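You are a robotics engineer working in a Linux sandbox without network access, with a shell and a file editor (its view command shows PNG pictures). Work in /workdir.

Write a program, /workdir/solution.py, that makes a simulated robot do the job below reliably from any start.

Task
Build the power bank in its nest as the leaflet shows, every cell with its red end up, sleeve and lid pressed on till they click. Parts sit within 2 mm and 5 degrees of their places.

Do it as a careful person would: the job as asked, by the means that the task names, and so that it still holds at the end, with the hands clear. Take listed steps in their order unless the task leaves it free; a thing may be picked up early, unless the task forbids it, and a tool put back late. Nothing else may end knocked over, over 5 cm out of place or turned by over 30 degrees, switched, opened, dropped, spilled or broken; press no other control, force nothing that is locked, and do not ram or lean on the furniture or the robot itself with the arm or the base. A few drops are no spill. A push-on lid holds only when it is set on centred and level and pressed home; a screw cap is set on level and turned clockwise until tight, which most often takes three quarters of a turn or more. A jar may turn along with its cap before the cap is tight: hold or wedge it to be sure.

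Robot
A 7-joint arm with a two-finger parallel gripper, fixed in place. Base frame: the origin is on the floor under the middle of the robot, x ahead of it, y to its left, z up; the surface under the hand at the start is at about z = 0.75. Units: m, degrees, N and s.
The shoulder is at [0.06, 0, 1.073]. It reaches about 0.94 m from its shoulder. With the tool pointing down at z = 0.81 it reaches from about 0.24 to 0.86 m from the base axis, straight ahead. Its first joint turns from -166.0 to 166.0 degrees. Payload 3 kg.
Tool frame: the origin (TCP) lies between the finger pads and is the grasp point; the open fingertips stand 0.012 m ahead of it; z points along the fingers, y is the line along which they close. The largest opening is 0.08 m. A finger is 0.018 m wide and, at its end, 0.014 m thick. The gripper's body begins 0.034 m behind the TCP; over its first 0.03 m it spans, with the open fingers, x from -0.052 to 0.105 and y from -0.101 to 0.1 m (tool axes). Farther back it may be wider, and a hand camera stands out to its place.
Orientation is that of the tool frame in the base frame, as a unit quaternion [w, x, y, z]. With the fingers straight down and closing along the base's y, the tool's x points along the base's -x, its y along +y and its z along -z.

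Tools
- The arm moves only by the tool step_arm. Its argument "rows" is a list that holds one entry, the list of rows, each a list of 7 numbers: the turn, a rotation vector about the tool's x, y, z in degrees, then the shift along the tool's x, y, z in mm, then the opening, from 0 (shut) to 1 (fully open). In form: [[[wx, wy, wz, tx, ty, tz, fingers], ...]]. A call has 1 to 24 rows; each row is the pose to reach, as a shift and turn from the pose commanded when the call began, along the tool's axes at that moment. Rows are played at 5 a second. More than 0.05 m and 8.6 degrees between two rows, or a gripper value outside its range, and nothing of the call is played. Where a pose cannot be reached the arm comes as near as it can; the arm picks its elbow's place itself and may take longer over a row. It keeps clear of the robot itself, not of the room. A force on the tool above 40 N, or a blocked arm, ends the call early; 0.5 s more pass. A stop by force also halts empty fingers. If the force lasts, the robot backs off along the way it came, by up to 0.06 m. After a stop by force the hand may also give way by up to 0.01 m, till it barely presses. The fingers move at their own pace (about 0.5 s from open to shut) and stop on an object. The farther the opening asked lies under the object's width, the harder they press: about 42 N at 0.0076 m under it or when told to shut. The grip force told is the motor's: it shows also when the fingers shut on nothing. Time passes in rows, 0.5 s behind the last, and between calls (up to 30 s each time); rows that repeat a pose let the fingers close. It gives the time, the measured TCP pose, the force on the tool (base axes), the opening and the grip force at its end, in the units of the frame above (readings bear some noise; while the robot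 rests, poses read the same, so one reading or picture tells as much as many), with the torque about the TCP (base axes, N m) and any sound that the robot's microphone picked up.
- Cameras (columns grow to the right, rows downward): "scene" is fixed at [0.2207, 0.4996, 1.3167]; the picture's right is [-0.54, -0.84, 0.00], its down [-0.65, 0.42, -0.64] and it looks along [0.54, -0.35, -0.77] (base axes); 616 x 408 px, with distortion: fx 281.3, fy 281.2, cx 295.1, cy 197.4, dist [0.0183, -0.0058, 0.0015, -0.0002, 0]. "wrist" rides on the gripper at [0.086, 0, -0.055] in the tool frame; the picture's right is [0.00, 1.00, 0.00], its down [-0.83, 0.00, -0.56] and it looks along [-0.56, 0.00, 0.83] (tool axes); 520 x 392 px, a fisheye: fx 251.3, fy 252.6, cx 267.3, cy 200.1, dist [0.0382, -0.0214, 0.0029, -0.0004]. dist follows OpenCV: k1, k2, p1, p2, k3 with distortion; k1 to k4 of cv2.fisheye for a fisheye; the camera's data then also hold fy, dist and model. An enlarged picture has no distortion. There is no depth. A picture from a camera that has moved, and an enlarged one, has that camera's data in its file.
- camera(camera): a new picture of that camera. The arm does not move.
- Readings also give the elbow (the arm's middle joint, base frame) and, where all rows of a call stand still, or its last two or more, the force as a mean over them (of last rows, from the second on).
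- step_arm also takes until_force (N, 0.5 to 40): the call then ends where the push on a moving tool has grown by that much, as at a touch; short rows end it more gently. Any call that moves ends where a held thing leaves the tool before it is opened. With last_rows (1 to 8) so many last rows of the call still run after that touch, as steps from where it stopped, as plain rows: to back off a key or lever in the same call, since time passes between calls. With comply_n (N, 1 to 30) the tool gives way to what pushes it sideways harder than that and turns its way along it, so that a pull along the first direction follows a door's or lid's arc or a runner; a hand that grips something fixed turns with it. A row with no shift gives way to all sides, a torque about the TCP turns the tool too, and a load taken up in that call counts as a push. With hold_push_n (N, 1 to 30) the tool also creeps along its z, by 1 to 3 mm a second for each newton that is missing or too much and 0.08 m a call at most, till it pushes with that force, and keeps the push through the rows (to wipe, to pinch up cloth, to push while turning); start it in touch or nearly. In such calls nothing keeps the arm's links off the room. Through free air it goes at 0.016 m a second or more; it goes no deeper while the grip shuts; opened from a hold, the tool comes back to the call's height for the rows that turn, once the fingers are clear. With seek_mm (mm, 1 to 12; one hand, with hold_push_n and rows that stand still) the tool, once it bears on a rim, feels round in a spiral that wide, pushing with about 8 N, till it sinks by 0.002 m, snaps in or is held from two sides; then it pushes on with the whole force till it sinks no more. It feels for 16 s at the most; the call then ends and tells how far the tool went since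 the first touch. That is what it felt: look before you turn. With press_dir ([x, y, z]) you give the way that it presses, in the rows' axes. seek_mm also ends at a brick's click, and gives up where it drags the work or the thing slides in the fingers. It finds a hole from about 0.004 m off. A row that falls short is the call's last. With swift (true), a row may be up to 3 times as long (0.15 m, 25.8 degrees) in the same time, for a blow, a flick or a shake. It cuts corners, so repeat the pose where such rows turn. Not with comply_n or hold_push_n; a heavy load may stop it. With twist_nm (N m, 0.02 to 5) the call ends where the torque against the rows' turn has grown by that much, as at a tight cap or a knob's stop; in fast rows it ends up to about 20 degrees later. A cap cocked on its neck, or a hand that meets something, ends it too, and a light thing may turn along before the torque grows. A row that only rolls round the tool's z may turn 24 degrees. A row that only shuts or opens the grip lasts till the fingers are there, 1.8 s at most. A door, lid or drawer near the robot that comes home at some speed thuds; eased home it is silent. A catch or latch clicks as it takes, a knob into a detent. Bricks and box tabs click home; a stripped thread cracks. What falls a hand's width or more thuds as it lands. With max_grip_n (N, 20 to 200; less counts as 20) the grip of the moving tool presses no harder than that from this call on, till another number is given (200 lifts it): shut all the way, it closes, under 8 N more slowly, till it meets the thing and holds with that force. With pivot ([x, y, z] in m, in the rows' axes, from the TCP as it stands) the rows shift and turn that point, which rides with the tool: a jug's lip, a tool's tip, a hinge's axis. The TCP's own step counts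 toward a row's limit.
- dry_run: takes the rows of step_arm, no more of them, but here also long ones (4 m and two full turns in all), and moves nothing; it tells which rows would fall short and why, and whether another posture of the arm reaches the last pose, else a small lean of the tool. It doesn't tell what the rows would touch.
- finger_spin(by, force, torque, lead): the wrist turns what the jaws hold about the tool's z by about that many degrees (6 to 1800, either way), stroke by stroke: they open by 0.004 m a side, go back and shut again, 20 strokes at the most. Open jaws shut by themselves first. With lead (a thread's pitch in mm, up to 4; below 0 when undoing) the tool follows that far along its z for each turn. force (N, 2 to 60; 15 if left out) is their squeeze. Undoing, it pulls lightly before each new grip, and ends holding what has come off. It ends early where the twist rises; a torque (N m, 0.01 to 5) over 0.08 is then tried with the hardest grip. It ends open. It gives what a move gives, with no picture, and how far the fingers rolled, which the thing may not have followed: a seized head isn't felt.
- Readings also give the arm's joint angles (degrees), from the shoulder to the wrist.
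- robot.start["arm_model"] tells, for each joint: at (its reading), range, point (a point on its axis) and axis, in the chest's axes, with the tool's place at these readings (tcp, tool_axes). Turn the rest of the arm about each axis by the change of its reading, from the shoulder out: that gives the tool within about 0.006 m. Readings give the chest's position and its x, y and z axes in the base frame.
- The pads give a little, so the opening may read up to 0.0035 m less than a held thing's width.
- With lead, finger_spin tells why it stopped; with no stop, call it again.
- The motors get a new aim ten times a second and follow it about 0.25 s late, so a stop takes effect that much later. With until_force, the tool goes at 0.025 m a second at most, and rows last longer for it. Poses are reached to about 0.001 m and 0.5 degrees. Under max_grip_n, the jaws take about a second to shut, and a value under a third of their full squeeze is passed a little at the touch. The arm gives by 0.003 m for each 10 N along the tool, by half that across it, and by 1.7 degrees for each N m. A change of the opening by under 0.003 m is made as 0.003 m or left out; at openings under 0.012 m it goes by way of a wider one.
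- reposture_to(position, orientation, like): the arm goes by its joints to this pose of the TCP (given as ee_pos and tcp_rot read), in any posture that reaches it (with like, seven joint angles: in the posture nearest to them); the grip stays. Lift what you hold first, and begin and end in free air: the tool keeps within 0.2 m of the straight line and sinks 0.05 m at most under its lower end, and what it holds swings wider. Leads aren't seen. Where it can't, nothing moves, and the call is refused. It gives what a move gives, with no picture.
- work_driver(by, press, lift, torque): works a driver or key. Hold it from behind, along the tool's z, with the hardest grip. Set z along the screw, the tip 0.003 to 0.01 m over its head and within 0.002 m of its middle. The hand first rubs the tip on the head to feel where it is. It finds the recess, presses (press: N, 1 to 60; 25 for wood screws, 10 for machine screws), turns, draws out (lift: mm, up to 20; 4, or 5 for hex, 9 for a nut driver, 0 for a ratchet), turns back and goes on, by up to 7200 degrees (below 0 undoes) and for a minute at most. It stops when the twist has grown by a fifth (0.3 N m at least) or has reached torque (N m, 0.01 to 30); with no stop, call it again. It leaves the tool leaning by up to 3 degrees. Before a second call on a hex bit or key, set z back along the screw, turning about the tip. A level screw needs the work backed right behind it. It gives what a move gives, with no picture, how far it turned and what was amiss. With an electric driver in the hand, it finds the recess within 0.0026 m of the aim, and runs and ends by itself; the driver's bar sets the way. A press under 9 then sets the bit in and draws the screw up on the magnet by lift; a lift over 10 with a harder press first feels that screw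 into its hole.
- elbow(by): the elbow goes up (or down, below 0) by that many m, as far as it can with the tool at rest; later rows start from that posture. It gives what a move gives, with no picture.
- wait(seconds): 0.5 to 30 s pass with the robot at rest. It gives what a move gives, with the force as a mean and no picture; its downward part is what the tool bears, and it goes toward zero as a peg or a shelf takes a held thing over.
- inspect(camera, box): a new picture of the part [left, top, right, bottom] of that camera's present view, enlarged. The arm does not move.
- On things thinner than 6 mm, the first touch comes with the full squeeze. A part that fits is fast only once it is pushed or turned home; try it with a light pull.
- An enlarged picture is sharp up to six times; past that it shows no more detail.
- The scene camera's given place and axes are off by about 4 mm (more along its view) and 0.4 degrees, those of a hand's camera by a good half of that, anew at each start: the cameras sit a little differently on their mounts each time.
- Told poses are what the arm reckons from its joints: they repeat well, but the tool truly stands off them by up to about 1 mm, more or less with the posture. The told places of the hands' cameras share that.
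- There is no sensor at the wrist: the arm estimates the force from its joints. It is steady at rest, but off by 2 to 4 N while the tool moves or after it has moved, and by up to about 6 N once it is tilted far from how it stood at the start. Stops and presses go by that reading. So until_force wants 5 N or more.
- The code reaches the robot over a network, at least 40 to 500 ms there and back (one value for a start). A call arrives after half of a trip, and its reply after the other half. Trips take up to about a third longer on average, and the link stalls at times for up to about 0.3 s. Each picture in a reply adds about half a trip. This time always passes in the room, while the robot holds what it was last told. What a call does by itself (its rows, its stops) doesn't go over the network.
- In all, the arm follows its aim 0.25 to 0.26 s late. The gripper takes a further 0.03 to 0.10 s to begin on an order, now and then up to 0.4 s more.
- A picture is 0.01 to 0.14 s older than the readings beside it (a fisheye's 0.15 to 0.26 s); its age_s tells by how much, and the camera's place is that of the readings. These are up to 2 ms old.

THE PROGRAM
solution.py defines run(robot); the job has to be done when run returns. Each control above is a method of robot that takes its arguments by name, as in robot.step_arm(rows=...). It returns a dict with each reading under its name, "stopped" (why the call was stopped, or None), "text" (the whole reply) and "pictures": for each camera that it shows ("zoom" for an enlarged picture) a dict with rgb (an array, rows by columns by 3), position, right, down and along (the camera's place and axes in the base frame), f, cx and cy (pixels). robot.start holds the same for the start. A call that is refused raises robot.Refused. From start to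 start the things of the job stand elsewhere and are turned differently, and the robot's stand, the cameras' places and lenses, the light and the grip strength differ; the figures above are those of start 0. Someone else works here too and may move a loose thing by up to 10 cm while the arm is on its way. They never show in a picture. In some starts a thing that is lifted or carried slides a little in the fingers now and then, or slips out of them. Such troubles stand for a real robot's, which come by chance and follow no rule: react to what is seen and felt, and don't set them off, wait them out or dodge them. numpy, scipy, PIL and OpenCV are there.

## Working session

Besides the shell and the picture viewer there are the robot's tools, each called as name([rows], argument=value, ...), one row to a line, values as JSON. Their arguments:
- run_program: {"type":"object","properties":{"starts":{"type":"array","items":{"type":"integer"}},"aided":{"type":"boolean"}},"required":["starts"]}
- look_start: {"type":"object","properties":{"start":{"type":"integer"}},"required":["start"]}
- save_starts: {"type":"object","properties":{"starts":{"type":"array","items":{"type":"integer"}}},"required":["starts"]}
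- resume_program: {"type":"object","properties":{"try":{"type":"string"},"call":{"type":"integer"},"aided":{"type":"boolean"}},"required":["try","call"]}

Start 0 reads:
clock: 0.0
ee_pos: [0.47, 0.1203, 1.0158]
tcp_rot: [0.0, 0.0, 1.0, 0.0]
contact_force: [0.0, 0.0, 0.0]
wrist_torque: [0.0, 0.0, 0.0]
opening: 0.08
grasp_force: 0.0
joint angles: [15.3, -16.7, 1.0, 145.5, 0.4, 51.2, 16.0]
elbow: [0.0479, -0.0019, 1.3988]
chest position: [0.0, 0.0, 1.073]
chest axes: [[1.0, 0.0, 0.0], [0.0, 1.0, 0.0], [0.0, 0.0, 1.0]]
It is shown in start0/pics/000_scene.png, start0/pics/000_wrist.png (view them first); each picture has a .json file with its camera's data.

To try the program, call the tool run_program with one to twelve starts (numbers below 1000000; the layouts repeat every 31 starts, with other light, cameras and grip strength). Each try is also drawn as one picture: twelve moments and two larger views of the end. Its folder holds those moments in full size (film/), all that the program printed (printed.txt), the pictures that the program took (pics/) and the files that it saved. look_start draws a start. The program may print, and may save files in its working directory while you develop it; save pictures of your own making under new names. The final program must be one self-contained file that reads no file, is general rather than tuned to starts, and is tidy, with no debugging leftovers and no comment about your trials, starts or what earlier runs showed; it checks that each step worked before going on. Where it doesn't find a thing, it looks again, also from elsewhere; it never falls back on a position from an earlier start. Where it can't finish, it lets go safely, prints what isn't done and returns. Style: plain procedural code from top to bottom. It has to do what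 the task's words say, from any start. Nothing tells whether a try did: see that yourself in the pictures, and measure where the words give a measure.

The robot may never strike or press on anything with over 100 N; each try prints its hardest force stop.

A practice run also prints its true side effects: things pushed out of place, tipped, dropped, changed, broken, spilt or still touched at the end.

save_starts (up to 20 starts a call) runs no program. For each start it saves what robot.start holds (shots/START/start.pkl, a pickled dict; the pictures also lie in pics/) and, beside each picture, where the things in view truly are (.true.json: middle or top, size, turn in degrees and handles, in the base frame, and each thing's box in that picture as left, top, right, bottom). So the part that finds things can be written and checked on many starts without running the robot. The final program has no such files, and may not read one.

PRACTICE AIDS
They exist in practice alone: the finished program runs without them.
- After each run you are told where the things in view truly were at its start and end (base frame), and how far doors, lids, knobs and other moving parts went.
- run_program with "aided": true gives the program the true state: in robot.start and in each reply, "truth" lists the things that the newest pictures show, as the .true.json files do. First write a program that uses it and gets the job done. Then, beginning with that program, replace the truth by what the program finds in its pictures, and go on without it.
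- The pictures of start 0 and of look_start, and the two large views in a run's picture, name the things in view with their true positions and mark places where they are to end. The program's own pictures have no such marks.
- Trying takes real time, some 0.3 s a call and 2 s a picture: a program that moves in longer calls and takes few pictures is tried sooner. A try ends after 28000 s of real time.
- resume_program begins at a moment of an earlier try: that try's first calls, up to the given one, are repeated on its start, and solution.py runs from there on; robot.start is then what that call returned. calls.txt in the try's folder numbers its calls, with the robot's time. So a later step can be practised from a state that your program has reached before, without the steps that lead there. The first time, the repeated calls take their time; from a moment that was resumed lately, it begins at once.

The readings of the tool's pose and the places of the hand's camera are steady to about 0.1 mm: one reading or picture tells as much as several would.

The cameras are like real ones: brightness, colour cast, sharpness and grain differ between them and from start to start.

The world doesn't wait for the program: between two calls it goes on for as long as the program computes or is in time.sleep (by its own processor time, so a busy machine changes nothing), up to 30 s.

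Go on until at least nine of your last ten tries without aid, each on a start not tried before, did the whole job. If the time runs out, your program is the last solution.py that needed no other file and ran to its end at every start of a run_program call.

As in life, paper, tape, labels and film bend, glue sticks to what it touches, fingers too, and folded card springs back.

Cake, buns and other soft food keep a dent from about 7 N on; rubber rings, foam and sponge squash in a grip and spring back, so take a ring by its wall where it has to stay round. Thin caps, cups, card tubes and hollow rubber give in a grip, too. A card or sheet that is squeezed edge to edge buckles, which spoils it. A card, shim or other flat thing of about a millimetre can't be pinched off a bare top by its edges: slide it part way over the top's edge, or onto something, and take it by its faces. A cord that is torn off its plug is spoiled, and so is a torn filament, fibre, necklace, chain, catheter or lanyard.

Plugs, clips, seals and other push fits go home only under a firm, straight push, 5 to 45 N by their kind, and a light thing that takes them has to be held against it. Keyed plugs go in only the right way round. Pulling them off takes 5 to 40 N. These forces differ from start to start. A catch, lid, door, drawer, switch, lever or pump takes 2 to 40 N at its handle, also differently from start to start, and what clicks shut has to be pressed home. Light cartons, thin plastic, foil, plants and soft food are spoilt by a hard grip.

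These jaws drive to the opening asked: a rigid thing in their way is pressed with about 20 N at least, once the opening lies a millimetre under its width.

```bash
cd /workdir && ls -laR . | head -50 && cat start0/pics/*.json && nproc && free -g && python3 -V
```

```text
.:
total 16
drwxr-xr-x  4 agent agent 4096 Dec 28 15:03 .
drwxr-xr-x 22 root  root  4096 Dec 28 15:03 ..
drwxr-xr-x  2 agent agent 4096 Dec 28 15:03 pics
drwxr-xr-x  3 agent agent 4096 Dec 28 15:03 start0

./pics:
total 8
drwxr-xr-x 2 agent agent 4096 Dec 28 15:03 .
drwxr-xr-x 4 agent agent 4096 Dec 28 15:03 ..

./start0:
total 12
drwxr-xr-x 3 agent agent 4096 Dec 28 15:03 .
drwxr-xr-x 4 agent agent 4096 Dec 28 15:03 ..
drwxr-xr-x 2 agent agent 4096 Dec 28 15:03 pics

./start0/pics:
total 728
drwxr-xr-x 2 agent agent   4096 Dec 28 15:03 .
drwxr-xr-x 3 agent agent   4096 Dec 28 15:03 ..
-rw-r--r-- 1 agent agent    278 Jan  1  1970 000_scene.json
-rw-r--r-- 1 agent agent 429951 Jan  1  1970 000_scene.png
-rw-r--r-- 1 agent agent    271 Jan  1  1970 000_wrist.json
-rw-r--r-- 1 agent agent 296695 Jan  1  1970 000_wrist.png
{"position": [0.2207, 0.4996, 1.3167], "right": [-0.5444, -0.8388, 0.0], "down": [-0.6458, 0.4191, -0.6382], "along": [0.5353, -0.3474, -0.7699], "f": 281.3, "cx": 295.1, "cy": 197.4, "fy": 281.2, "dist": [0.0183, -0.0058, 0.0015, -0.0002, 0], "model": "radial", "age_s": 0.046}{"position": [0.3845, 0.1201, 1.071], "right": [-0.0013, 1.0, 0.0006], "down": [0.8255, 0.0007, 0.5644], "along": [0.5644, 0.0012, -0.8255], "f": 251.3, "cx": 267.3, "cy": 200.1, "fy": 252.6, "dist": [0.0382, -0.0214, 0.0029, -0.0004], "model": "fisheye", "age_s": 0.226}2
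               total        used        free      shared  buff/cache   available
Mem:               3           0           3           0           0           3
Swap:              0           0           0
Python 3.13.15
```

View /workdir/start0/pics/000_scene.png

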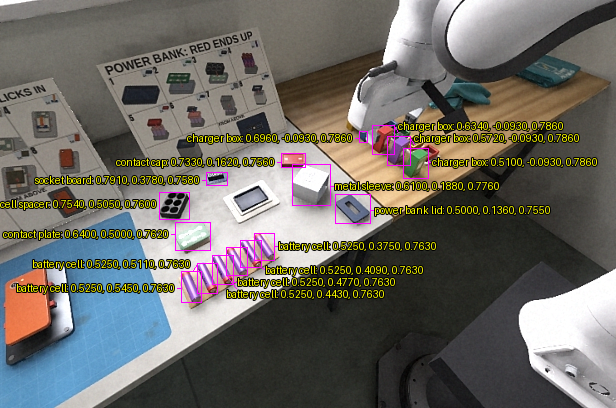

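View /workdir/start0/pics/000_wrist.png

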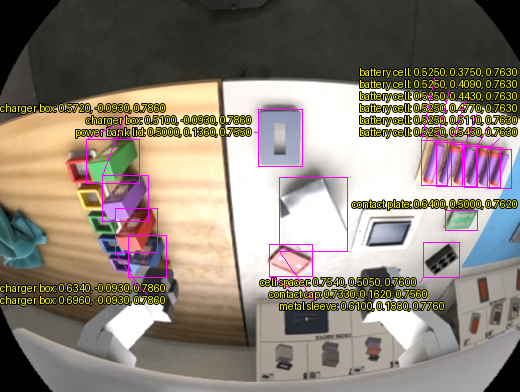

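save_starts(starts=[0,1,2,3,4,5,6,7,8,9,10,11,12,13,14,15,16,17,18,19])

```text
shots/0: start.pkl, pics/000_scene.true.json, pics/000_wrist.true.json
shots/1: start.pkl, pics/000_scene.true.json, pics/000_wrist.true.json
shots/2: start.pkl, pics/000_scene.true.json, pics/000_wrist.true.json
shots/3: start.pkl, pics/000_scene.true.json, pics/000_wrist.true.json
shots/4: start.pkl, pics/000_scene.true.json, pics/000_wrist.true.json
shots/5: start.pkl, pics/000_scene.true.json, pics/000_wrist.true.json
shots/6: start.pkl, pics/000_scene.true.json, pics/000_wrist.true.json
shots/7: start.pkl, pics/000_scene.true.json, pics/000_wrist.true.json
shots/8: start.pkl, pics/000_scene.true.json, pics/000_wrist.true.json
shots/9: start.pkl, pics/000_scene.true.json, pics/000_wrist.true.json
shots/10: start.pkl, pics/000_scene.true.json, pics/000_wrist.true.json
shots/11: start.pkl, pics/000_scene.true.json, pics/000_wrist.true.json
shots/12: start.pkl, pics/000_scene.true.json, pics/000_wrist.true.json
shots/13: start.pkl, pics/000_scene.true.json, pics/000_wrist.true.json
shots/14: start.pkl, pics/000_scene.true.json, pics/000_wrist.true.json
shots/15: start.pkl, pics/000_scene.true.json, pics/000_wrist.true.json
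shots/16: start.pkl, pics/000_scene.true.json, pics/000_wrist.true.json
shots/17: start.pkl, pics/000_scene.true.json, pics/000_wrist.true.json
shots/18: start.pkl, pics/000_scene.true.json, pics/000_wrist.true.json
shots/19: start.pkl, pics/000_scene.true.json, pics/000_wrist.true.json
```

```bash
cd /workdir && ls -R . | head -40
```

```text
.:
pics
shots
start0

./pics:

./shots:
0
1
10
11
12
13
14
15
16
17
18
19
2
3
4
5
6
7
8
9

./shots/0:
pics
start.pkl

./shots/0/pics:
000_scene.json
000_scene.png
000_scene.true.json
000_wrist.json
000_wrist.png
000_wrist.true.json
```

```bash
cd /workdir && cat shots/0/pics/000_scene.true.json; echo; python3 -c "
import pickle
d=pickle.load(open('shots/0/start.pkl','rb'))
for k,v in d.items():
    if k=='pictures':
        for c,p in v.items():
            print(c,{a:(b if a!='rgb' else b.shape) for a,b in p.items()})
    else: print(k,v)
"; python3 -c "import cv2,scipy,numpy;print(cv2.__version__,scipy.__version__,numpy.__version__)"; pip list 2>/dev/null
```

```text
{"time_s": 0.0, "things": [{"name": "contact plate", "centre": [0.64, 0.5, 0.762], "size": [0.069, 0.047, 0.002], "yaw": -90.0, "tilt": 0, "foot_top_z": [0.761, 0.763], "box": [175, 222, 210, 250]}, {"name": "cell spacer", "centre": [0.754, 0.505, 0.76], "size": [0.069, 0.047, 0.02], "yaw": -39.0, "tilt": 0, "foot_top_z": [0.75, 0.77], "box": [159, 192, 189, 219]}, {"name": "battery cell", "centre": [0.525, 0.545, 0.763], "size": [0.018, 0.018, 0.065], "yaw": -90.0, "tilt": 90, "foot_top_z": [0.754, 0.773], "box": [181, 271, 201, 302]}, {"name": "battery cell", "centre": [0.525, 0.511, 0.763], "size": [0.018, 0.018, 0.065], "yaw": -90.0, "tilt": 90, "foot_top_z": [0.754, 0.773], "box": [197, 263, 217, 293]}, {"name": "battery cell", "centre": [0.525, 0.477, 0.763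], "size": [0.018, 0.018, 0.065], "yaw": -90.0, "tilt": 90, "foot_top_z": [0.754, 0.773], "box": [212, 255, 233, 284]}, {"name": "battery cell", "centre": [0.525, 0.443, 0.763], "size": [0.018, 0.018, 0.065], "yaw": -90.0, "tilt": 90, "foot_top_z": [0.754, 0.773], "box": [226, 247, 247, 275]}, {"name": "battery cell", "centre": [0.525, 0.409, 0.763], "size": [0.018, 0.018, 0.065], "yaw": -90.0, "tilt": 90, "foot_top_z": [0.754, 0.773], "box": [240, 240, 261, 267]}, {"name": "battery cell", "centre": [0.525, 0.375, 0.763], "size": [0.018, 0.018, 0.065], "yaw": -90.0, "tilt": 90, "foot_top_z": [0.754, 0.773], "box": [254, 233, 274, 260]}, {"name": "contact cap", "centre": [0.733, 0.162, 0.756], "size": [0.069, 0.047, 0.012], "yaw": -122.0, "tilt": 0, "foot_top_z": [0.75, 0.762], "box": [281, 153, 305, 167]}, {"name": "socket board", "centre": [0.791, 0.378, 0.758], "size": [0.056, 0.036, 0.017], "yaw": 73.0, "tilt": 0, "foot_top_z": [0.75, 0.767], "box": [206, 172, 227, 185]}, {"name": "metal sleeve", "centre": [0.61, 0.188, 0.776], "size": [0.075, 0.053, 0.072], "yaw": 119.0, "tilt": 90, "foot_top_z": [0.75, 0.803], "box": [292, 164, 330, 205]}, {"name": "power bank lid", "centre": [0.5, 0.136, 0.755], "size": [0.075, 0.053, 0.011], "yaw": 1.0, "tilt": 0, "foot_top_z": [0.75, 0.761], "box": [335, 194, 370, 223]}, {"name": "charger box", "centre": [0.51, -0.093, 0.786], "size": [0.038, 0.028, 0.072], "yaw": -87.0, "tilt": 0, "foot_top_z": [0.75, 0.822], "box": [403, 148, 428, 178]}, {"name": "charger box", "centre": [0.572, -0.093, 0.786], "size": [0.038, 0.028, 0.072], "yaw": -83.0, "tilt": 0, "foot_top_z": [0.75, 0.822], "box": [387, 136, 410, 165]}, {"name": "charger box", "centre": [0.634, -0.093, 0.786], "size": [0.038, 0.028, 0.072], "yaw": -86.0, "tilt": 0, "foot_top_z":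 [0.75, 0.822], "box": [372, 125, 394, 154]}, {"name": "charger box", "centre": [0.696, -0.093, 0.786], "size": [0.038, 0.028, 0.072], "yaw": -93.0, "tilt": 0, "foot_top_z": [0.75, 0.822], "box": [359, 131, 367, 142]}]}
stopped None
text clock: 0.0
ee_pos: [0.47, 0.1203, 1.0158]
tcp_rot: [0.0, 0.0, 1.0, 0.0]
contact_force: [0.0, 0.0, 0.0]
wrist_torque: [0.0, 0.0, 0.0]
opening: 0.08
grasp_force: 0.0
joint angles: [15.3, -16.7, 1.0, 145.5, 0.4, 51.2, 16.0]
elbow: [0.0479, -0.0019, 1.3988]
chest position: [0.0, 0.0, 1.073]
chest axes: [[1.0, 0.0, 0.0], [0.0, 1.0, 0.0], [0.0, 0.0, 1.0]]
clock 0.0
ee_pos [0.47, 0.1203, 1.0158]
tcp_rot [0.0, 0.0, 1.0, 0.0]
contact_force [0.0, 0.0, 0.0]
wrist_torque [0.0, 0.0, 0.0]
opening 0.08
grasp_force 0.0
joint angles [15.3, -16.7, 1.0, 145.5, 0.4, 51.2, 16.0]
elbow [0.0479, -0.0019, 1.3988]
chest position [0.0, 0.0, 1.073]
chest axes [[1.0, 0.0, 0.0], [0.0, 1.0, 0.0], [0.0, 0.0, 1.0]]
scene {'position': array([0.2207, 0.4996, 1.3167]), 'right': array([-0.5444, -0.8388,  0.    ]), 'down': array([-0.6458,  0.4191, -0.6382]), 'along': array([ 0.5353, -0.3474, -0.7699]), 'f': 281.3, 'cx': 295.1, 'cy': 197.4, 'fy': 281.2, 'dist': array([ 0.0183, -0.0058,  0.0015, -0.0002,  0.    ]), 'model': 'radial', 'age_s': 0.046, 'rgb': (408, 616, 3)}
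wrist {'position': array([0.3845, 0.1201, 1.071 ]), 'right': array([-1.3e-03,  1.0e+00,  6.0e-04]), 'down': array([8.255e-01, 7.000e-04, 5.644e-01]), 'along': array([ 0.5644,  0.0012, -0.8255]), 'f': 251.3, 'cx': 267.3, 'cy': 200.1, 'fy': 252.6, 'dist': array([ 0.0382, -0.0214,  0.0029, -0.0004]), 'model': 'fisheye', 'age_s': 0.226, 'rgb': (392, 520, 3)}
arm_model {'at': [15.31, -16.68, 1.02, 145.48, 0.37, 51.19, 16.03], 'range': [[-164.0, 164.0], [-99.0, 99.0], [-164.0, 164.0], [6.0, 174.0], [-164.0, 164.0], [-33.0, 179.0], [-209.0, 119.0]], 'point': [[0.06, 0.0, 0.0], [0.06, 0.0, 0.0], [-0.0275, -0.0239, 0.3027], [0.0484, -0.0017, 0.3264], [0.3855, 0.0958, 0.15], [0.3855, 0.0958, 0.15], [0.47, 0.1202, 0.043]], 'axis': [[0.0, 0.0, 1.0], [-0.264, 0.9645, 0.0], [-0.2768, -0.0757, 0.9579], [-0.2803, 0.9599, -0.0051], [0.7489, 0.2154, -0.6267], [-0.2765, 0.961, -0.0001], [0.0, -0.0001, -1.0]], 'slides': [False, False, False, False, False, False, False], 'tcp': [0.47, 0.1202, -0.057], 'tool_axes': [[-1.0, -0.0004, 0.0], [-0.0004, 1.0, -0.0001], [0.0, -0.0001, -1.0]]}
4.12.0 1.16.1 2.3.5
```

save_starts(starts=[20,21,22,23,24,25,26,27,28,29,30])

```text
shots/20: start.pkl, pics/000_scene.true.json, pics/000_wrist.true.json
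shots/21: start.pkl, pics/000_scene.true.json, pics/000_wrist.true.json
shots/22: start.pkl, pics/000_scene.true.json, pics/000_wrist.true.json
shots/23: start.pkl, pics/000_scene.true.json, pics/000_wrist.true.json
shots/24: start.pkl, pics/000_scene.true.json, pics/000_wrist.true.json
shots/25: start.pkl, pics/000_scene.true.json, pics/000_wrist.true.json
shots/26: start.pkl, pics/000_scene.true.json, pics/000_wrist.true.json
shots/27: start.pkl, pics/000_scene.true.json, pics/000_wrist.true.json
shots/28: start.pkl, pics/000_scene.true.json, pics/000_wrist.true.json
shots/29: start.pkl, pics/000_scene.true.json, pics/000_wrist.true.json
shots/30: start.pkl, pics/000_scene.true.json, pics/000_wrist.true.json
```

```bash
cd /workdir && mkdir -p dev && cat > dev/lst.py <<'E'
import json,pickle
for s in range(31):
    d=pickle.load(open(f'shots/{s}/start.pkl','rb'))
    T={}
    for c in ('scene','wrist'):
        for t in json.load(open(f'shots/{s}/pics/000_{c}.true.json'))['things']:
            T[(t['name'],tuple(t.get('centre',t.get('top'))))]=t
    print(s,'ee',d['ee_pos'],'chest',d['chest position'],'cam',d['pictures']['scene']['position'])
    out=[];cells=[]
    for (n,c),t in T.items():
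        if n=='battery cell': cells.append((c[0],c[1],t['yaw']))
        elif n in('contact plate','cell spacer','contact cap','socket board','metal sleeve','power bank lid'): out.append(f"{n.split()[-1]}{c} y{t['yaw']:.0f} t{t['tilt']}")
    print('   ',' '.join(out)); print('    cells',len(cells),cells[0],cells[-1],[c[2] for c in cells])
E
python3 dev/lst.py
```

```text
0 ee [0.47, 0.1203, 1.0158] chest [0.0, 0.0, 1.073] cam [0.2207 0.4996 1.3167]
    plate(0.64, 0.5, 0.762) y-90 t0 spacer(0.754, 0.505, 0.76) y-39 t0 cap(0.733, 0.162, 0.756) y-122 t0 board(0.791, 0.378, 0.758) y73 t0 sleeve(0.61, 0.188, 0.776) y119 t90 lid(0.5, 0.136, 0.755) y1 t0
    cells 6 (0.525, 0.545, -90.0) (0.525, 0.375, -90.0) [-90.0, -90.0, -90.0, -90.0, -90.0, -90.0]
1 ee [0.4359, 0.2927, 1.0578] chest [-0.0, 0.0, 1.0729] cam [ 0.0501 -0.4992  1.4766]
    plate(0.69, 0.45, 0.762) y-90 t0 spacer(0.841, 0.19, 0.76) y8 t0 cap(0.714, 0.123, 0.756) y-93 t0 board(0.813, 0.396, 0.758) y168 t0 sleeve(0.599, 0.201, 0.776) y45 t90 lid(0.658, 0.024, 0.755) y-83 t0
    cells 6 (0.575, 0.495, -90.0) (0.575, 0.325, -90.0) [-90.0, -90.0, -90.0, -90.0, -90.0, -90.0]
2 ee [0.36, -0.142, 1.0321] chest [-0.0, -0.0001, 1.0732] cam [0.0504 0.6491 1.3169]
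    plate(0.685, 0.351, 0.762) y-90 t0 spacer(0.794, 0.328, 0.76) y-163 t0 cap(0.819, 0.196, 0.756) y103 t0 board(0.702, 0.057, 0.758) y133 t0 sleeve(0.829, 0.054, 0.776) y47 t90 lid(0.548, 0.075, 0.755) y28 t0
    cells 6 (0.575, 0.396, -90.0) (0.575, 0.226, -90.0) [-90.0, -90.0, -90.0, -90.0, -90.0, -90.0]
3 ee [0.3917, 0.3999, 1.0629] chest [-0.0001, -0.0001, 1.0732] cam [0.3997 0.6494 1.3166]
    plate(0.636, 0.501, 0.762) y-88 t0 spacer(0.753, 0.522, 0.76) y95 t0 cap(0.79, 0.205, 0.756) y-1 t0 board(0.619, 0.24, 0.758) y-126 t0 sleeve(0.649, 0.141, 0.776) y33 t90 lid(0.527, 0.157, 0.755) y-133 t0
    cells 6 (0.525, 0.545, -90.0) (0.525, 0.375, -90.0) [-90.0, -90.0, -90.0, -90.0, -90.0, -90.0]
4 ee [0.2676, 0.3847, 1.0561] chest [-0.0001, 0.0, 1.0731] cam [0.3998 0.6491 1.3168]
    plate(0.69, 0.35, 0.762) y-90 t0 spacer(0.85, 0.177, 0.76) y-63 t0 cap(0.832, 0.043, 0.756) y-54 t0 board(0.852, -0.058, 0.758) y-140 t0 sleeve(0.716, 0.036, 0.776) y-139 t90 lid(0.6, 0.015, 0.755) y151 t0
    cells 6 (0.575, 0.396, -90.0) (0.575, 0.226, -90.0) [-90.0, -90.0, -90.0, -90.0, -90.0, -90.0]
5 ee [0.5108, 0.0714, 1.0143] chest [-0.0001, -0.0001, 1.0731] cam [ 0.0502 -0.6488  1.4771]
    plate(0.74, 0.4, 0.762) y-90 t0 spacer(0.598, 0.536, 0.76) y14 t0 cap(0.885, 0.325, 0.756) y99 t0 board(0.593, 0.215, 0.758) y38 t0 sleeve(0.701, 0.024, 0.776) y-22 t90 lid(0.884, 0.223, 0.755) y149 t0
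    cells 6 (0.625, 0.445, -90.0) (0.625, 0.275, -90.0) [-90.0, -90.0, -90.0, -90.0, -90.0, -90.0]
6 ee [0.4743, 0.003, 1.0578] chest [-0.0, -0.0001, 1.073] cam [0.4006 0.4996 1.3166]
    plate(0.59, 0.5, 0.762) y-90 t0 spacer(0.714, 0.361, 0.76) y76 t0 cap(0.687, 0.074, 0.756) y-164 t0 board(0.511, 0.124, 0.758) y-35 t0 sleeve(0.462, 0.258, 0.776) y-177 t90 lid(0.675, 0.175, 0.755) y92 t0
    cells 6 (0.475, 0.545, -90.0) (0.475, 0.375, -90.0) [-90.0, -90.0, -90.0, -90.0, -90.0, -90.0]
7 ee [-0.209, 0.3535, 1.0876] chest [-0.0001, -0.0001, 1.073] cam [ 0.3992 -0.4996  1.4768]
    plate(0.099, 0.665, 0.762) y-45 t0 spacer(0.118, 0.754, 0.76) y136 t0 cap(0.401, 0.517, 0.756) y75 t0 board(0.345, 0.638, 0.758) y-76 t0 sleeve(0.223, 0.389, 0.776) y-41 t90 lid(0.393, 0.357, 0.755) y-122 t0
    cells 6 (-0.014, 0.615, -45.0) (0.106, 0.495, -45.0) [-45.0, -45.0, -45.0, -45.0, -45.0, -45.0]
8 ee [0.442, 0.1734, 1.0091] chest [-0.0001, -0.0, 1.073] cam [ 0.0504 -0.6491  1.317 ]
    plate(0.74, 0.35, 0.762) y-90 t0 spacer(0.851, 0.073, 0.76) y78 t0 cap(0.798, -0.062, 0.756) y21 t0 board(0.817, 0.307, 0.758) y-93 t0 sleeve(0.735, 0.04, 0.776) y-138 t90 lid(0.599, -0.039, 0.755) y-63 t0
    cells 6 (0.625, 0.396, -90.0) (0.625, 0.226, -90.0) [-90.0, -90.0, -90.0, -90.0, -90.0, -90.0]
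9 ee [0.238, 0.3061, 1.0222] chest [0.0001, 0.0, 1.073] cam [ 0.0508 -0.4992  1.3171]
    plate(0.64, 0.35, 0.762) y-90 t0 spacer(0.782, 0.28, 0.76) y18 t0 cap(0.518, 0.111, 0.756) y177 t0 board(0.606, 0.038, 0.758) y-64 t0 sleeve(0.5, -0.086, 0.777) y126 t90 lid(0.687, -0.065, 0.755) y117 t0
    cells 6 (0.525, 0.396, -90.0) (0.525, 0.226, -90.0) [-90.0, -90.0, -90.0, -90.0, -90.0, -90.0]
10 ee [0.4682, 0.1267, 1.0449] chest [0.0, 0.0002, 1.0732] cam [ 0.2199 -0.4989  1.3171]
    plate(0.64, 0.5, 0.762) y-90 t0 spacer(0.701, 0.597, 0.76) y-45 t0 cap(0.662, 0.2, 0.756) y-74 t0 board(0.75, 0.426, 0.758) y37 t0 sleeve(0.557, 0.204, 0.776) y-108 t90 lid(0.553, 0.111, 0.755) y-179 t0
    cells 6 (0.525, 0.545, -90.0) (0.525, 0.375, -90.0) [-90.0, -90.0, -90.0, -90.0, -90.0, -90.0]
11 ee [0.4962, 0.2517, 1.0445] chest [0.0001, 0.0001, 1.0729] cam [ 0.0501 -0.649   1.4768]
    plate(0.69, 0.45, 0.762) y-90 t0 spacer(0.798, 0.425, 0.76) y111 t0 cap(0.806, 0.172, 0.756) y98 t0 board(0.692, 0.147, 0.758) y-61 t0 sleeve(0.557, 0.222, 0.776) y148 t90 lid(0.593, 0.094, 0.755) y91 t0
    cells 6 (0.575, 0.496, -90.0) (0.575, 0.326, -90.0) [-90.0, -90.0, -90.0, -90.0, -90.0, -90.0]
12 ee [0.184, 0.4202, 1.0809] chest [0.0, -0.0001, 1.073] cam [ 0.4005 -0.4991  1.4769]
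    plate(0.69, 0.45, 0.762) y-90 t0 spacer(0.75, 0.169, 0.76) y-152 t0 cap(0.822, 0.265, 0.756) y-180 t0 board(0.763, 0.397, 0.758) y85 t0 sleeve(0.554, 0.102, 0.776) y65 t90 lid(0.719, 0.069, 0.755) y-162 t0
    cells 6 (0.575, 0.496, -90.0) (0.575, 0.326, -90.0) [-90.0, -90.0, -90.0, -90.0, -90.0, -90.0]
13 ee [0.4477, 0.1875, 1.016] chest [0.0001, 0.0002, 1.073] cam [ 0.4002 -0.6488  1.3171]
    plate(0.64, 0.35, 0.762) y-90 t0 spacer(0.597, 0.484, 0.76) y-157 t0 cap(0.69, 0.059, 0.756) y77 t0 board(0.702, -0.033, 0.758) y-164 t0 sleeve(0.579, 0.05, 0.776) y162 t90 lid(0.473, 0.047, 0.755) y-91 t0
    cells 6 (0.525, 0.396, -90.0) (0.525, 0.226, -90.0) [-90.0, -90.0, -90.0, -90.0, -90.0, -90.0]
14 ee [0.4583, 0.0436, 1.0461] chest [0.0001, -0.0001, 1.0732] cam [0.4007 0.6494 1.3168]
    plate(0.69, 0.4, 0.762) y-90 t0 spacer(0.692, 0.533, 0.76) y-8 t0 cap(0.8, 0.249, 0.756) y118 t0 board(0.813, 0.148, 0.758) y-91 t0 sleeve(0.778, 0.037, 0.776) y-98 t90 lid(0.579, 0.083, 0.755) y61 t0
    cells 6 (0.575, 0.445, -90.0) (0.572, 0.275, -90.0) [-90.0, -90.0, -90.0, -90.0, -90.0, -90.0]
15 ee [0.511, 0.2283, 0.9922] chest [0.0, 0.0001, 1.0728] cam [0.0506 0.4994 1.3167]
    plate(0.69, 0.4, 0.762) y-90 t0 spacer(0.78, 0.385, 0.76) y-179 t0 cap(0.566, 0.195, 0.756) y53 t0 board(0.528, 0.004, 0.758) y16 t0 sleeve(0.576, 0.097, 0.776) y86 t90 lid(0.743, 0.042, 0.755) y70 t0
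    cells 6 (0.575, 0.445, -90.0) (0.575, 0.275, -90.0) [-90.0, -90.0, -90.0, -90.0, -90.0, -90.0]
16 ee [0.2543, 0.4423, 1.0202] chest [-0.0, 0.0001, 1.0731] cam [ 0.3998 -0.649   1.4769]
    plate(0.687, 0.401, 0.762) y-89 t0 spacer(0.775, 0.112, 0.76) y86 t0 cap(0.747, 0.018, 0.756) y-43 t0 board(0.523, 0.034, 0.758) y28 t0 sleeve(0.608, 0.149, 0.776) y-81 t90 lid(0.626, 0.037, 0.755) y169 t0
    cells 6 (0.575, 0.445, -90.0) (0.575, 0.275, -90.0) [-90.0, -90.0, -90.0, -90.0, -90.0, -90.0]
17 ee [0.3851, 0.271, 1.078] chest [0.0, -0.0001, 1.073] cam [ 0.05   -0.6489  1.4771]
    plate(0.59, 0.45, 0.762) y-90 t0 spacer(0.453, 0.164, 0.76) y-167 t0 cap(0.719, 0.085, 0.756) y32 t0 board(0.704, 0.389, 0.758) y70 t0 sleeve(0.608, 0.147, 0.776) y-83 t90 lid(0.486, 0.065, 0.755) y-60 t0
    cells 6 (0.475, 0.496, -90.0) (0.475, 0.326, -90.0) [-90.0, -90.0, -90.0, -90.0, -90.0, -90.0]
18 ee [0.4601, -0.1352, 1.053] chest [-0.0001, -0.0001, 1.0729] cam [0.4001 0.6491 1.4768]
    plate(0.69, 0.4, 0.762) y-90 t0 spacer(0.743, 0.487, 0.76) y23 t0 cap(0.665, 0.322, 0.756) y179 t0 board(0.697, -0.012, 0.758) y1 t0 sleeve(0.543, 0.185, 0.776) y-116 t90 lid(0.695, 0.07, 0.755) y-87 t0
    cells 6 (0.575, 0.446, -90.0) (0.575, 0.276, -90.0) [-90.0, -90.0, -90.0, -90.0, -90.0, -90.0]
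19 ee [0.4098, -0.0316, 1.0171] chest [0.0, -0.0001, 1.0729] cam [ 0.4006 -0.6493  1.4768]
    plate(0.69, 0.4, 0.762) y-90 t0 spacer(0.808, 0.336, 0.76) y-151 t0 cap(0.813, 0.051, 0.756) y170 t0 board(0.84, 0.149, 0.758) y122 t0 sleeve(0.524, 0.083, 0.776) y139 t90 lid(0.686, 0.091, 0.755) y-94 t0
    cells 6 (0.575, 0.446, -90.0) (0.575, 0.276, -90.0) [-90.0, -90.0, -90.0, -90.0, -90.0, -90.0]
20 ee [0.1803, 0.3977, 1.0441] chest [0.0, 0.0001, 1.0731] cam [0.3998 0.6496 1.4764]
    plate(0.64, 0.45, 0.762) y-90 t0 spacer(0.764, 0.442, 0.76) y44 t0 cap(0.733, 0.07, 0.756) y18 t0 board(0.497, 0.179, 0.758) y-147 t0 sleeve(0.706, 0.163, 0.776) y-92 t90 lid(0.583, 0.167, 0.755) y-81 t0
    cells 6 (0.525, 0.496, -90.0) (0.525, 0.326, -90.0) [-90.0, -90.0, -90.0, -90.0, -90.0, -90.0]
21 ee [0.4878, 0.0868, 1.0311] chest [-0.0001, 0.0001, 1.073] cam [ 0.0509 -0.4995  1.3169]
    plate(0.59, 0.35, 0.762) y-90 t0 spacer(0.562, 0.525, 0.76) y129 t0 cap(0.727, 0.283, 0.756) y-102 t0 board(0.761, -0.085, 0.758) y19 t0 sleeve(0.637, 0.036, 0.776) y135 t90 lid(0.436, 0.083, 0.755) y76 t0
    cells 6 (0.475, 0.395, -90.0) (0.475, 0.225, -90.0) [-90.0, -90.0, -90.0, -90.0, -90.0, -90.0]
22 ee [0.3905, 0.1282, 1.0697] chest [-0.0, -0.0002, 1.0732] cam [0.3999 0.4995 1.4765]
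    plate(0.64, 0.55, 0.762) y-90 t0 spacer(0.759, 0.499, 0.76) y133 t0 cap(0.73, 0.246, 0.756) y-148 t0 board(0.557, 0.326, 0.758) y92 t0 sleeve(0.492, 0.239, 0.776) y87 t90 lid(0.618, 0.229, 0.755) y177 t0
    cells 6 (0.525, 0.596, -90.0) (0.525, 0.426, -90.0) [-90.0, -90.0, -90.0, -90.0, -90.0, -90.0]
23 ee [0.515, 0.0695, 1.0711] chest [-0.0, -0.0001, 1.073] cam [0.4007 0.6496 1.4767]
    plate(0.64, 0.5, 0.762) y-90 t0 spacer(0.751, 0.475, 0.76) y121 t0 cap(0.694, 0.159, 0.756) y-80 t0 board(0.78, 0.311, 0.758) y-104 t0 sleeve(0.54, 0.275, 0.776) y-45 t90 lid(0.535, 0.157, 0.755) y-46 t0
    cells 6 (0.525, 0.546, -90.0) (0.525, 0.376, -90.0) [-90.0, -90.0, -90.0, -90.0, -90.0, -90.0]
24 ee [0.406, 0.2658, 1.0737] chest [0.0, -0.0002, 1.073] cam [ 0.0508 -0.4995  1.4768]
    plate(0.69, 0.35, 0.762) y-90 t0 spacer(0.807, 0.105, 0.76) y93 t0 cap(0.839, 0.346, 0.756) y31 t0 board(0.672, -0.058, 0.758) y-169 t0 sleeve(0.563, 0.038, 0.776) y37 t90 lid(0.572, -0.081, 0.755) y170 t0
    cells 6 (0.575, 0.396, -90.0) (0.575, 0.226, -90.0) [-90.0, -90.0, -90.0, -90.0, -90.0, -90.0]
25 ee [0.4458, -0.0099, 1.0494] chest [0.0001, 0.0, 1.0729] cam [ 0.2202 -0.649   1.317 ]
    plate(0.665, 0.24, 0.762) y-45 t0 spacer(0.899, 0.091, 0.76) y119 t0 cap(0.88, -0.05, 0.756) y-90 t0 board(0.73, 0.282, 0.758) y148 t0 sleeve(0.761, 0.014, 0.776) y131 t90 lid(0.798, -0.112, 0.755) y89 t0
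    cells 6 (0.551, 0.191, -45.0) (0.672, 0.071, -45.0) [-45.0, -45.0, -45.0, -45.0, -45.0, -45.0]
26 ee [0.4726, 0.0981, 1.0164] chest [-0.0001, -0.0, 1.0728] cam [0.2199 0.6494 1.4765]
    plate(0.59, 0.4, 0.762) y-90 t0 spacer(0.738, 0.371, 0.76) y-118 t0 cap(0.762, 0.238, 0.756) y25 t0 board(0.524, 0.088, 0.758) y-83 t0 sleeve(0.499, 0.186, 0.776) y17 t90 lid(0.717, 0.097, 0.755) y-165 t0
    cells 6 (0.475, 0.445, -90.0) (0.475, 0.275, -90.0) [-90.0, -90.0, -90.0, -90.0, -90.0, -90.0]
27 ee [0.4224, 0.1591, 1.0623] chest [-0.0, 0.0, 1.0731] cam [0.3998 0.6492 1.3166]
    plate(0.64, 0.35, 0.762) y-90 t0 spacer(0.569, 0.5, 0.76) y-112 t0 cap(0.793, 0.107, 0.756) y-34 t0 board(0.691, 0.077, 0.758) y-12 t0 sleeve(0.572, 0.086, 0.776) y113 t90 lid(0.789, -0.006, 0.755) y-14 t0
    cells 6 (0.525, 0.395, -90.0) (0.525, 0.225, -90.0) [-90.0, -90.0, -90.0, -90.0, -90.0, -90.0]
28 ee [0.4302, -0.0811, 1.0489] chest [-0.0001, -0.0, 1.0731] cam [0.2208 0.6497 1.4768]
    plate(0.69, 0.4, 0.762) y-90 t0 spacer(0.757, 0.499, 0.76) y-2 t0 cap(0.661, 0.036, 0.756) y-150 t0 board(0.536, 0.207, 0.758) y-52 t0 sleeve(0.785, 0.136, 0.786) y177 t0 lid(0.551, 0.113, 0.755) y-61 t0
    cells 6 (0.575, 0.445, -90.0) (0.575, 0.275, -90.0) [-90.0, -90.0, -90.0, -90.0, -90.0, -90.0]
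29 ee [0.3583, 0.3274, 1.0562] chest [-0.0, 0.0001, 1.073] cam [ 0.0501 -0.6489  1.3171]
    plate(0.69, 0.4, 0.762) y-90 t0 spacer(0.549, 0.54, 0.76) y135 t0 cap(0.554, 0.041, 0.756) y-176 t0 board(0.806, 0.176, 0.758) y-60 t0 sleeve(0.631, 0.141, 0.776) y-172 t90 lid(0.715, 0.039, 0.755) y-138 t0
    cells 6 (0.575, 0.445, -90.0) (0.575, 0.275, -90.0) [-90.0, -90.0, -90.0, -90.0, -90.0, -90.0]
30 ee [0.5371, 0.0655, 0.9934] chest [-0.0001, -0.0, 1.073] cam [0.2207 0.6493 1.4769]
    plate(0.69, 0.45, 0.762) y-90 t0 spacer(0.828, 0.415, 0.76) y24 t0 cap(0.83, 0.183, 0.756) y162 t0 board(0.769, 0.089, 0.758) y48 t0 sleeve(0.662, 0.164, 0.776) y175 t90 lid(0.571, 0.012, 0.755) y143 t0
    cells 6 (0.575, 0.496, -90.0) (0.575, 0.326, -90.0) [-90.0, -90.0, -90.0, -90.0, -90.0, -90.0]
```

```bash
cd /workdir && cat > dev/base.py <<'E'
import numpy as np, cv2, pickle
from scipy.spatial.transform import Rotation as Rot

def quat_R(q):
    return Rot.from_quat([q[1], q[2], q[3], q[0]]).as_matrix()

def down(yaw, tilt=0.0):
    """tool pointing down, camera (tool +x) toward -heading; tilt>0 leans the fingers along heading"""
    R0 = np.array([[-1., 0, 0], [0, 1, 0], [0, 0, -1]])
    return Rot.from_euler('z', yaw, degrees=True).as_matrix() @ Rot.from_euler('y', -tilt, degrees=True).as_matrix() @ R0

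class S: pass

def init(robot):
    S.robot = robot
    S.last = robot.start
    S.grip = 1.0

def pose():
    return np.array(S.last['ee_pos']), quat_R(S.last['tcp_rot'])

def move(p, R, grip=None, step=0.045, hold=0, **kw):
    p0, R0 = pose()
    if grip is not None: S.grip = grip
    rv = Rot.from_matrix(R0.T @ R).as_rotvec(degrees=True)
    d = R0.T @ (np.array(p) - p0)
    n = int(max(1, np.ceil(np.linalg.norm(d) / step), np.ceil(np.linalg.norm(rv) / 8.0)))
    m = min(n, 24 - hold)
    rows = [[*(rv * (i + 1) / n), *(d * 1000 * (i + 1) / n), S.grip] for i in range(m)]
    rows += [rows[-1]] * hold
    S.last = S.robot.step_arm(rows=[[[float(v) for v in r] for r in rows]], **kw)
    if m < n and not S.last['stopped']:
        return move(p, R, grip, step, hold, **kw)
    return S.last
E
cat dev/base.py > solution.py; cat >> solution.py <<'E'

def run(robot):
    init(robot)
    print(robot.start.get('truth'))
    r = robot.inspect(camera='scene', box=[90, 20, 300, 180]); print(r['text'])
    r = robot.inspect(camera='scene', box=[150, 140, 380, 310])
    r = move([0.66, 0.36, 1.0], down(0, 0)); print(r['text'], r['pictures'].keys())
    r = move([0.70, 0.36, 0.95], down(0, 25)); print(r['text'])
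    r = robot.camera(camera='wrist'); print(r['text'])
    r = robot.inspect(camera='wrist', box=[130, 60, 400, 260]); print(r['text'], {k:v for k,v in r['pictures']['zoom'].items() if k!='rgb'}, r['pictures']['zoom']['rgb'].shape)
    r = move([0.66, 0.36, 0.92], down(0, -30)); print(r['text'])
    r = robot.camera(camera='wrist'); print(r['text'])
    print(r.get('truth'))
E
```

```text
(no output)
```

run_program(starts=[0], aided=true)

```text
start 0: the program ran to its end; ended at 7 s after 8 calls; force stops 0; side effects: none; picture: runs/003_start0/film.png
truly, at the start (base frame, m): contact plate middle [0.64, 0.5, 0.762], turned -90.0 degrees; cell spacer middle [0.754, 0.505, 0.76], turned -39.0 degrees; battery cell middle [0.525, 0.545, 0.763], turned -90.0 degrees; battery cell middle [0.525, 0.511, 0.763], turned -90.0 degrees; battery cell middle [0.525, 0.477, 0.763], turned -90.0 degrees; battery cell middle [0.525, 0.443, 0.763], turned -90.0 degrees; battery cell middle [0.525, 0.409, 0.763], turned -90.0 degrees; battery cell middle [0.525, 0.375, 0.763], turned -90.0 degrees; contact cap middle [0.733, 0.162, 0.756], turned -122.0 degrees; socket board middle [0.791, 0.378, 0.758], turned 73.0 degrees; metal sleeve middle [0.61, 0.188, 0.776], turned 119.0 degrees; power bank lid middle [0.5, 0.136, 0.755], turned 1.0 degrees; charger box middle [0.51, -0.093, 0.786], turned -87.0 degrees; charger box middle [0.572, -0.093, 0.786], turned -83.0 degrees; charger box middle [0.634, -0.093, 0.786], turned -86.0 degrees; charger box middle [0.696, -0.093, 0.786], turned -93.0 degrees
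truly, at the end (base frame, m): contact plate middle [0.64, 0.5, 0.762], turned -90.0 degrees; cell spacer middle [0.754, 0.505, 0.76], turned -39.0 degrees; battery cell middle [0.525, 0.545, 0.763], turned -90.0 degrees; battery cell middle [0.525, 0.511, 0.763], turned -90.0 degrees; battery cell middle [0.525, 0.477, 0.763], turned -90.0 degrees; battery cell middle [0.525, 0.443, 0.763], turned -90.0 degrees; battery cell middle [0.525, 0.409, 0.763], turned -90.0 degrees; battery cell middle [0.525, 0.375, 0.763], turned -90.0 degrees; contact cap middle [0.733, 0.162, 0.756], turned -122.0 degrees; socket board middle [0.791, 0.378, 0.758], turned 73.0 degrees; metal sleeve middle [0.61, 0.188, 0.776], turned 119.0 degrees; power bank lid middle [0.5, 0.136, 0.755], turned 1.0 degrees; power bank foot middle [0.665, 0.335, 0.762], turned -90.0 degrees; leaflet middle [0.956, 0.307, 0.883], turned -89.0 degrees
 'cy': 342.3, 'age_s': 0.227} (520, 520, 3)
clock: 6.8
ee_pos: [0.6597, 0.3598, 0.9196]
tcp_rot: [-0.258, -0.005, 0.966, 0.002]
contact_force: [1.8, -0.3, -0.2]
wrist_torque: [-0.11, 0.17, 0.2]
opening: 0.08
grasp_force: 0.1
joint angles: [21.7, 62.8, 12.3, 41.2, 3.6, 102.9, 29.4]
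elbow: [0.349, 0.1342, 1.146]
joints allow a turn about the tool's z of: [90.0, -250.0]
chest position: [0.0, 0.0, 1.073]
chest axes: [[1.0, -0.0001, 0.0], [0.0001, 1.0, 0.0], [0.0, 0.0, 1.0]]
taken
[{'name': 'contact plate', 'centre': [0.64, 0.5, 0.762], 'size': [0.069, 0.047, 0.002], 'yaw': -90.0, 'tilt': 0, 'foot_top_z': [0.761, 0.763]}, {'name': 'cell spacer', 'centre': [0.754, 0.505, 0.76], 'size': [0.069, 0.047, 0.02], 'yaw': -39.0, 'tilt': 0, 'foot_top_z': [0.75, 0.77]}, {'name': 'battery cell', 'centre': [0.525, 0.545, 0.763], 'size': [0.018, 0.018, 0.065], 'yaw': -90.0, 'tilt': 90, 'foot_top_z': [0.754, 0.773]}, {'name': 'battery cell', 'centre': [0.525, 0.511, 0.763], 'size': [0.018, 0.018, 0.065], 'yaw': -90.0, 'tilt': 90, 'foot_top_z': [0.754, 0.773]}, {'name': 'battery cell', 'centre': [0.525, 0.477, 0.763], 'size': [0.018, 0.018, 0.065], 'yaw': -90.0, 'tilt': 90, 'foot_top_z': [0.754, 0.773]}, {'name': 'battery cell', 'centre': [0.525, 0.443, 0.763], 'size': [0.018, 0.018, 0.065], 'yaw': -90.0, 'tilt': 90, 'foot_top_z': [0.754, 0.773]}, {'name': 'battery cell', 'centre': [0.525, 0.409, 0.763], 'size': [0.018, 0.018, 0.065], 'yaw': -90.0, 'tilt': 90, 'foot_top_z': [0.754, 0.773]}, {'name': 'battery cell', 'centre': [0.525, 0.375, 0.763], 'size': [0.018, 0.018, 0.065], 'yaw': -90.0, 'tilt': 90, 'foot_top_z': [0.754, 0.773]}, {'name': 'contact cap', 'centre': [0.733, 0.162, 0.756], 'size': [0.069, 0.047, 0.012], 'yaw': -122.0, 'tilt': 0, 'foot_top_z': [0.75, 0.762]}, {'name': 'socket board', 'centre': [0.791, 0.378, 0.758], 'size': [0.056, 0.036, 0.017], 'yaw': 73.0, 'tilt': 0, 'foot_top_z': [0.75, 0.767]}, {'name': 'metal sleeve', 'centre': [0.61, 0.188, 0.776], 'size': [0.075, 0.053, 0.072], 'yaw': 119.0, 'tilt': 90, 'foot_top_z': [0.75, 0.803]}, {'name': 'power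 bank lid', 'centre': [0.5, 0.136, 0.755], 'size': [0.075, 0.053, 0.011], 'yaw': 1.0, 'tilt': 0, 'foot_top_z': [0.75, 0.761]}, {'name': 'power bank foot', 'centre': [0.665, 0.335, 0.762], 'size': [0.075, 0.053, 0.012], 'yaw': -90.0, 'tilt': 0, 'foot_top_z': [0.756, 0.768]}, {'name': 'leaflet', 'centre': [0.956, 0.307, 0.883], 'size': [0.42, 0.193, 0.265], 'yaw': -89.0, 'tilt': 0, 'foot_top_z': [0.75, 1.015]}]
```

```bash
cd /workdir && ls -R runs/003_start0 && cat runs/003_start0/calls.txt && cut -c1-600 runs/003_start0/printed.txt
```

```text
runs/003_start0:
calls.txt
film
film.png
pics
printed.txt
solution.py

runs/003_start0/film:
00_0s.png
01_0s.png
02_0s.png
03_7s.png
04_7s.png
05_7s.png
06_7s.png
07_7s.png
08_7s.png
09_7s.png
10_7s.png
11_7s.png

runs/003_start0/pics:
000_scene.json
000_scene.png
000_wrist.json
000_wrist.png
001_zoom.json
001_zoom.png
002_zoom.json
002_zoom.png
005_wrist.json
005_wrist.png
006_zoom.json
006_zoom.png
009_wrist.json
009_wrist.png
1 0.1 s inspect
2 0.3 s inspect
3 2.5 s step_arm
4 4.1 s step_arm
5 4.3 s camera
6 4.5 s inspect
7 6.8 s step_arm
8 6.9 s camera
[{'name': 'contact plate', 'centre': [0.64, 0.5, 0.762], 'size': [0.069, 0.047, 0.002], 'yaw': -90.0, 'tilt': 0, 'foot_top_z': [0.761, 0.763]}, {'name': 'cell spacer', 'centre': [0.754, 0.505, 0.76], 'size': [0.069, 0.047, 0.02], 'yaw': -39.0, 'tilt': 0, 'foot_top_z': [0.75, 0.77]}, {'name': 'battery cell', 'centre': [0.525, 0.545, 0.763], 'size': [0.018, 0.018, 0.065], 'yaw': -90.0, 'tilt': 90, 'foot_top_z': [0.754, 0.773]}, {'name': 'battery cell', 'centre': [0.525, 0.511, 0.763], 'size': [0.018, 0.018, 0.065], 'yaw': -90.0, 'tilt': 90, 'foot_top_z': [0.754, 0.773]}, {'name': 'battery cell',
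2.57 times; it has an f, cx and cy of its own
clock: 2.5
ee_pos: [0.6596, 0.36, 1.0007]
tcp_rot: [-0.001, 0.0, 1.0, -0.001]
contact_force: [0.6, 0.7, 1.4]
wrist_torque: [-0.28, 0.05, 0.03]
opening: 0.08
grasp_force: 0.0
joint angles: [24.7, 30.7, 8.0, 85.7, -4.6, 64.1, 33.5]
elbow: [0.2661, 0.1069, 1.3031]
joints allow a turn about the tool's z of: [90.0, -260.0]
chest position: [-0.0002, -0.0001, 1.073]
chest axes: [[1.0, 0.0, 0.0002], [0.0, 1.0, 0.0001], [-0.0002, -0.0001, 1.0]] dict_keys([])
clock: 4.1
ee_pos: [0.7002, 0.3601, 0.9497]
tcp_rot: [0.216, 0.002, 0.976, 0.0]
contact_force: [0.3, 2.4, 2.0]
wrist_torque: [-0.19, -0.18, 0.17]
opening: 0.08
grasp_force: 0.2
joint angles: [32.2, 31.4, -2.1, 99.1, -23.3, 29.8, 49.1]
elbow: [0.2599, 0.1233, 1.3]
joints allow a turn about the tool's z of: [110.0, -280.0]
chest position: [0.0, 0.0, 1.073]
chest axes: [[1.0, 0.0, 0.0], [0.0, 1.0, 0.0], [0.0, 0.0, 1.0]]
taken
1.56 times; it has an f, cx and cy of its own {'position': array([0.6   , 0.3603, 0.9635]), 'right': array([0.003 , 1.    , 0.0012]), 'down': array([ 0.5109, -0.0027,  0.8596]), 'along': array([ 0.8596, -0.0021, -0.511 ]), 'f': 392.9, 'cx': 265.3, 'cy': 342.3, 'age_s': 0.227} (520, 520, 3)
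clock: 6.8
ee_pos: [0.6597, 0.3598, 0.9196]
tcp_rot: [-0.258, -0.005, 0.966, 0.002]
contact_force: [1.8, -0.3, -0.2]
wrist_torque: [-0.11, 0.17, 0.2]
opening: 0.08
grasp_force: 0.1
joint angles: [21.7, 62.8, 12.3, 41.2, 3.6, 102.9, 29.4]
elbow: [0.349, 0.1342, 1.146]
joints allow a turn about the tool's z of: [90.0, -250.0]
chest position: [0.0, 0.0, 1.073]
chest axes: [[1.0, -0.0001, 0.0], [0.0001, 1.0, 0.0], [0.0, 0.0, 1.0]]
taken
[{'name': 'contact plate', 'centre': [0.64, 0.5, 0.762], 'size': [0.069, 0.047, 0.002], 'yaw': -90.0, 'tilt': 0, 'foot_top_z': [0.761, 0.763]}, {'name': 'cell spacer', 'centre': [0.754, 0.505, 0.76], 'size': [0.069, 0.047, 0.02], 'yaw': -39.0, 'tilt': 0, 'foot_top_z': [0.75, 0.77]}, {'name': 'battery cell', 'centre': [0.525, 0.545, 0.763], 'size': [0.018, 0.018, 0.065], 'yaw': -90.0, 'tilt': 90, 'foot_top_z': [0.754, 0.773]}, {'name': 'battery cell', 'centre': [0.525, 0.511, 0.763], 'size': [0.018, 0.018, 0.065], 'yaw': -90.0, 'tilt': 90, 'foot_top_z': [0.754, 0.773]}, {'name': 'battery cell',
```

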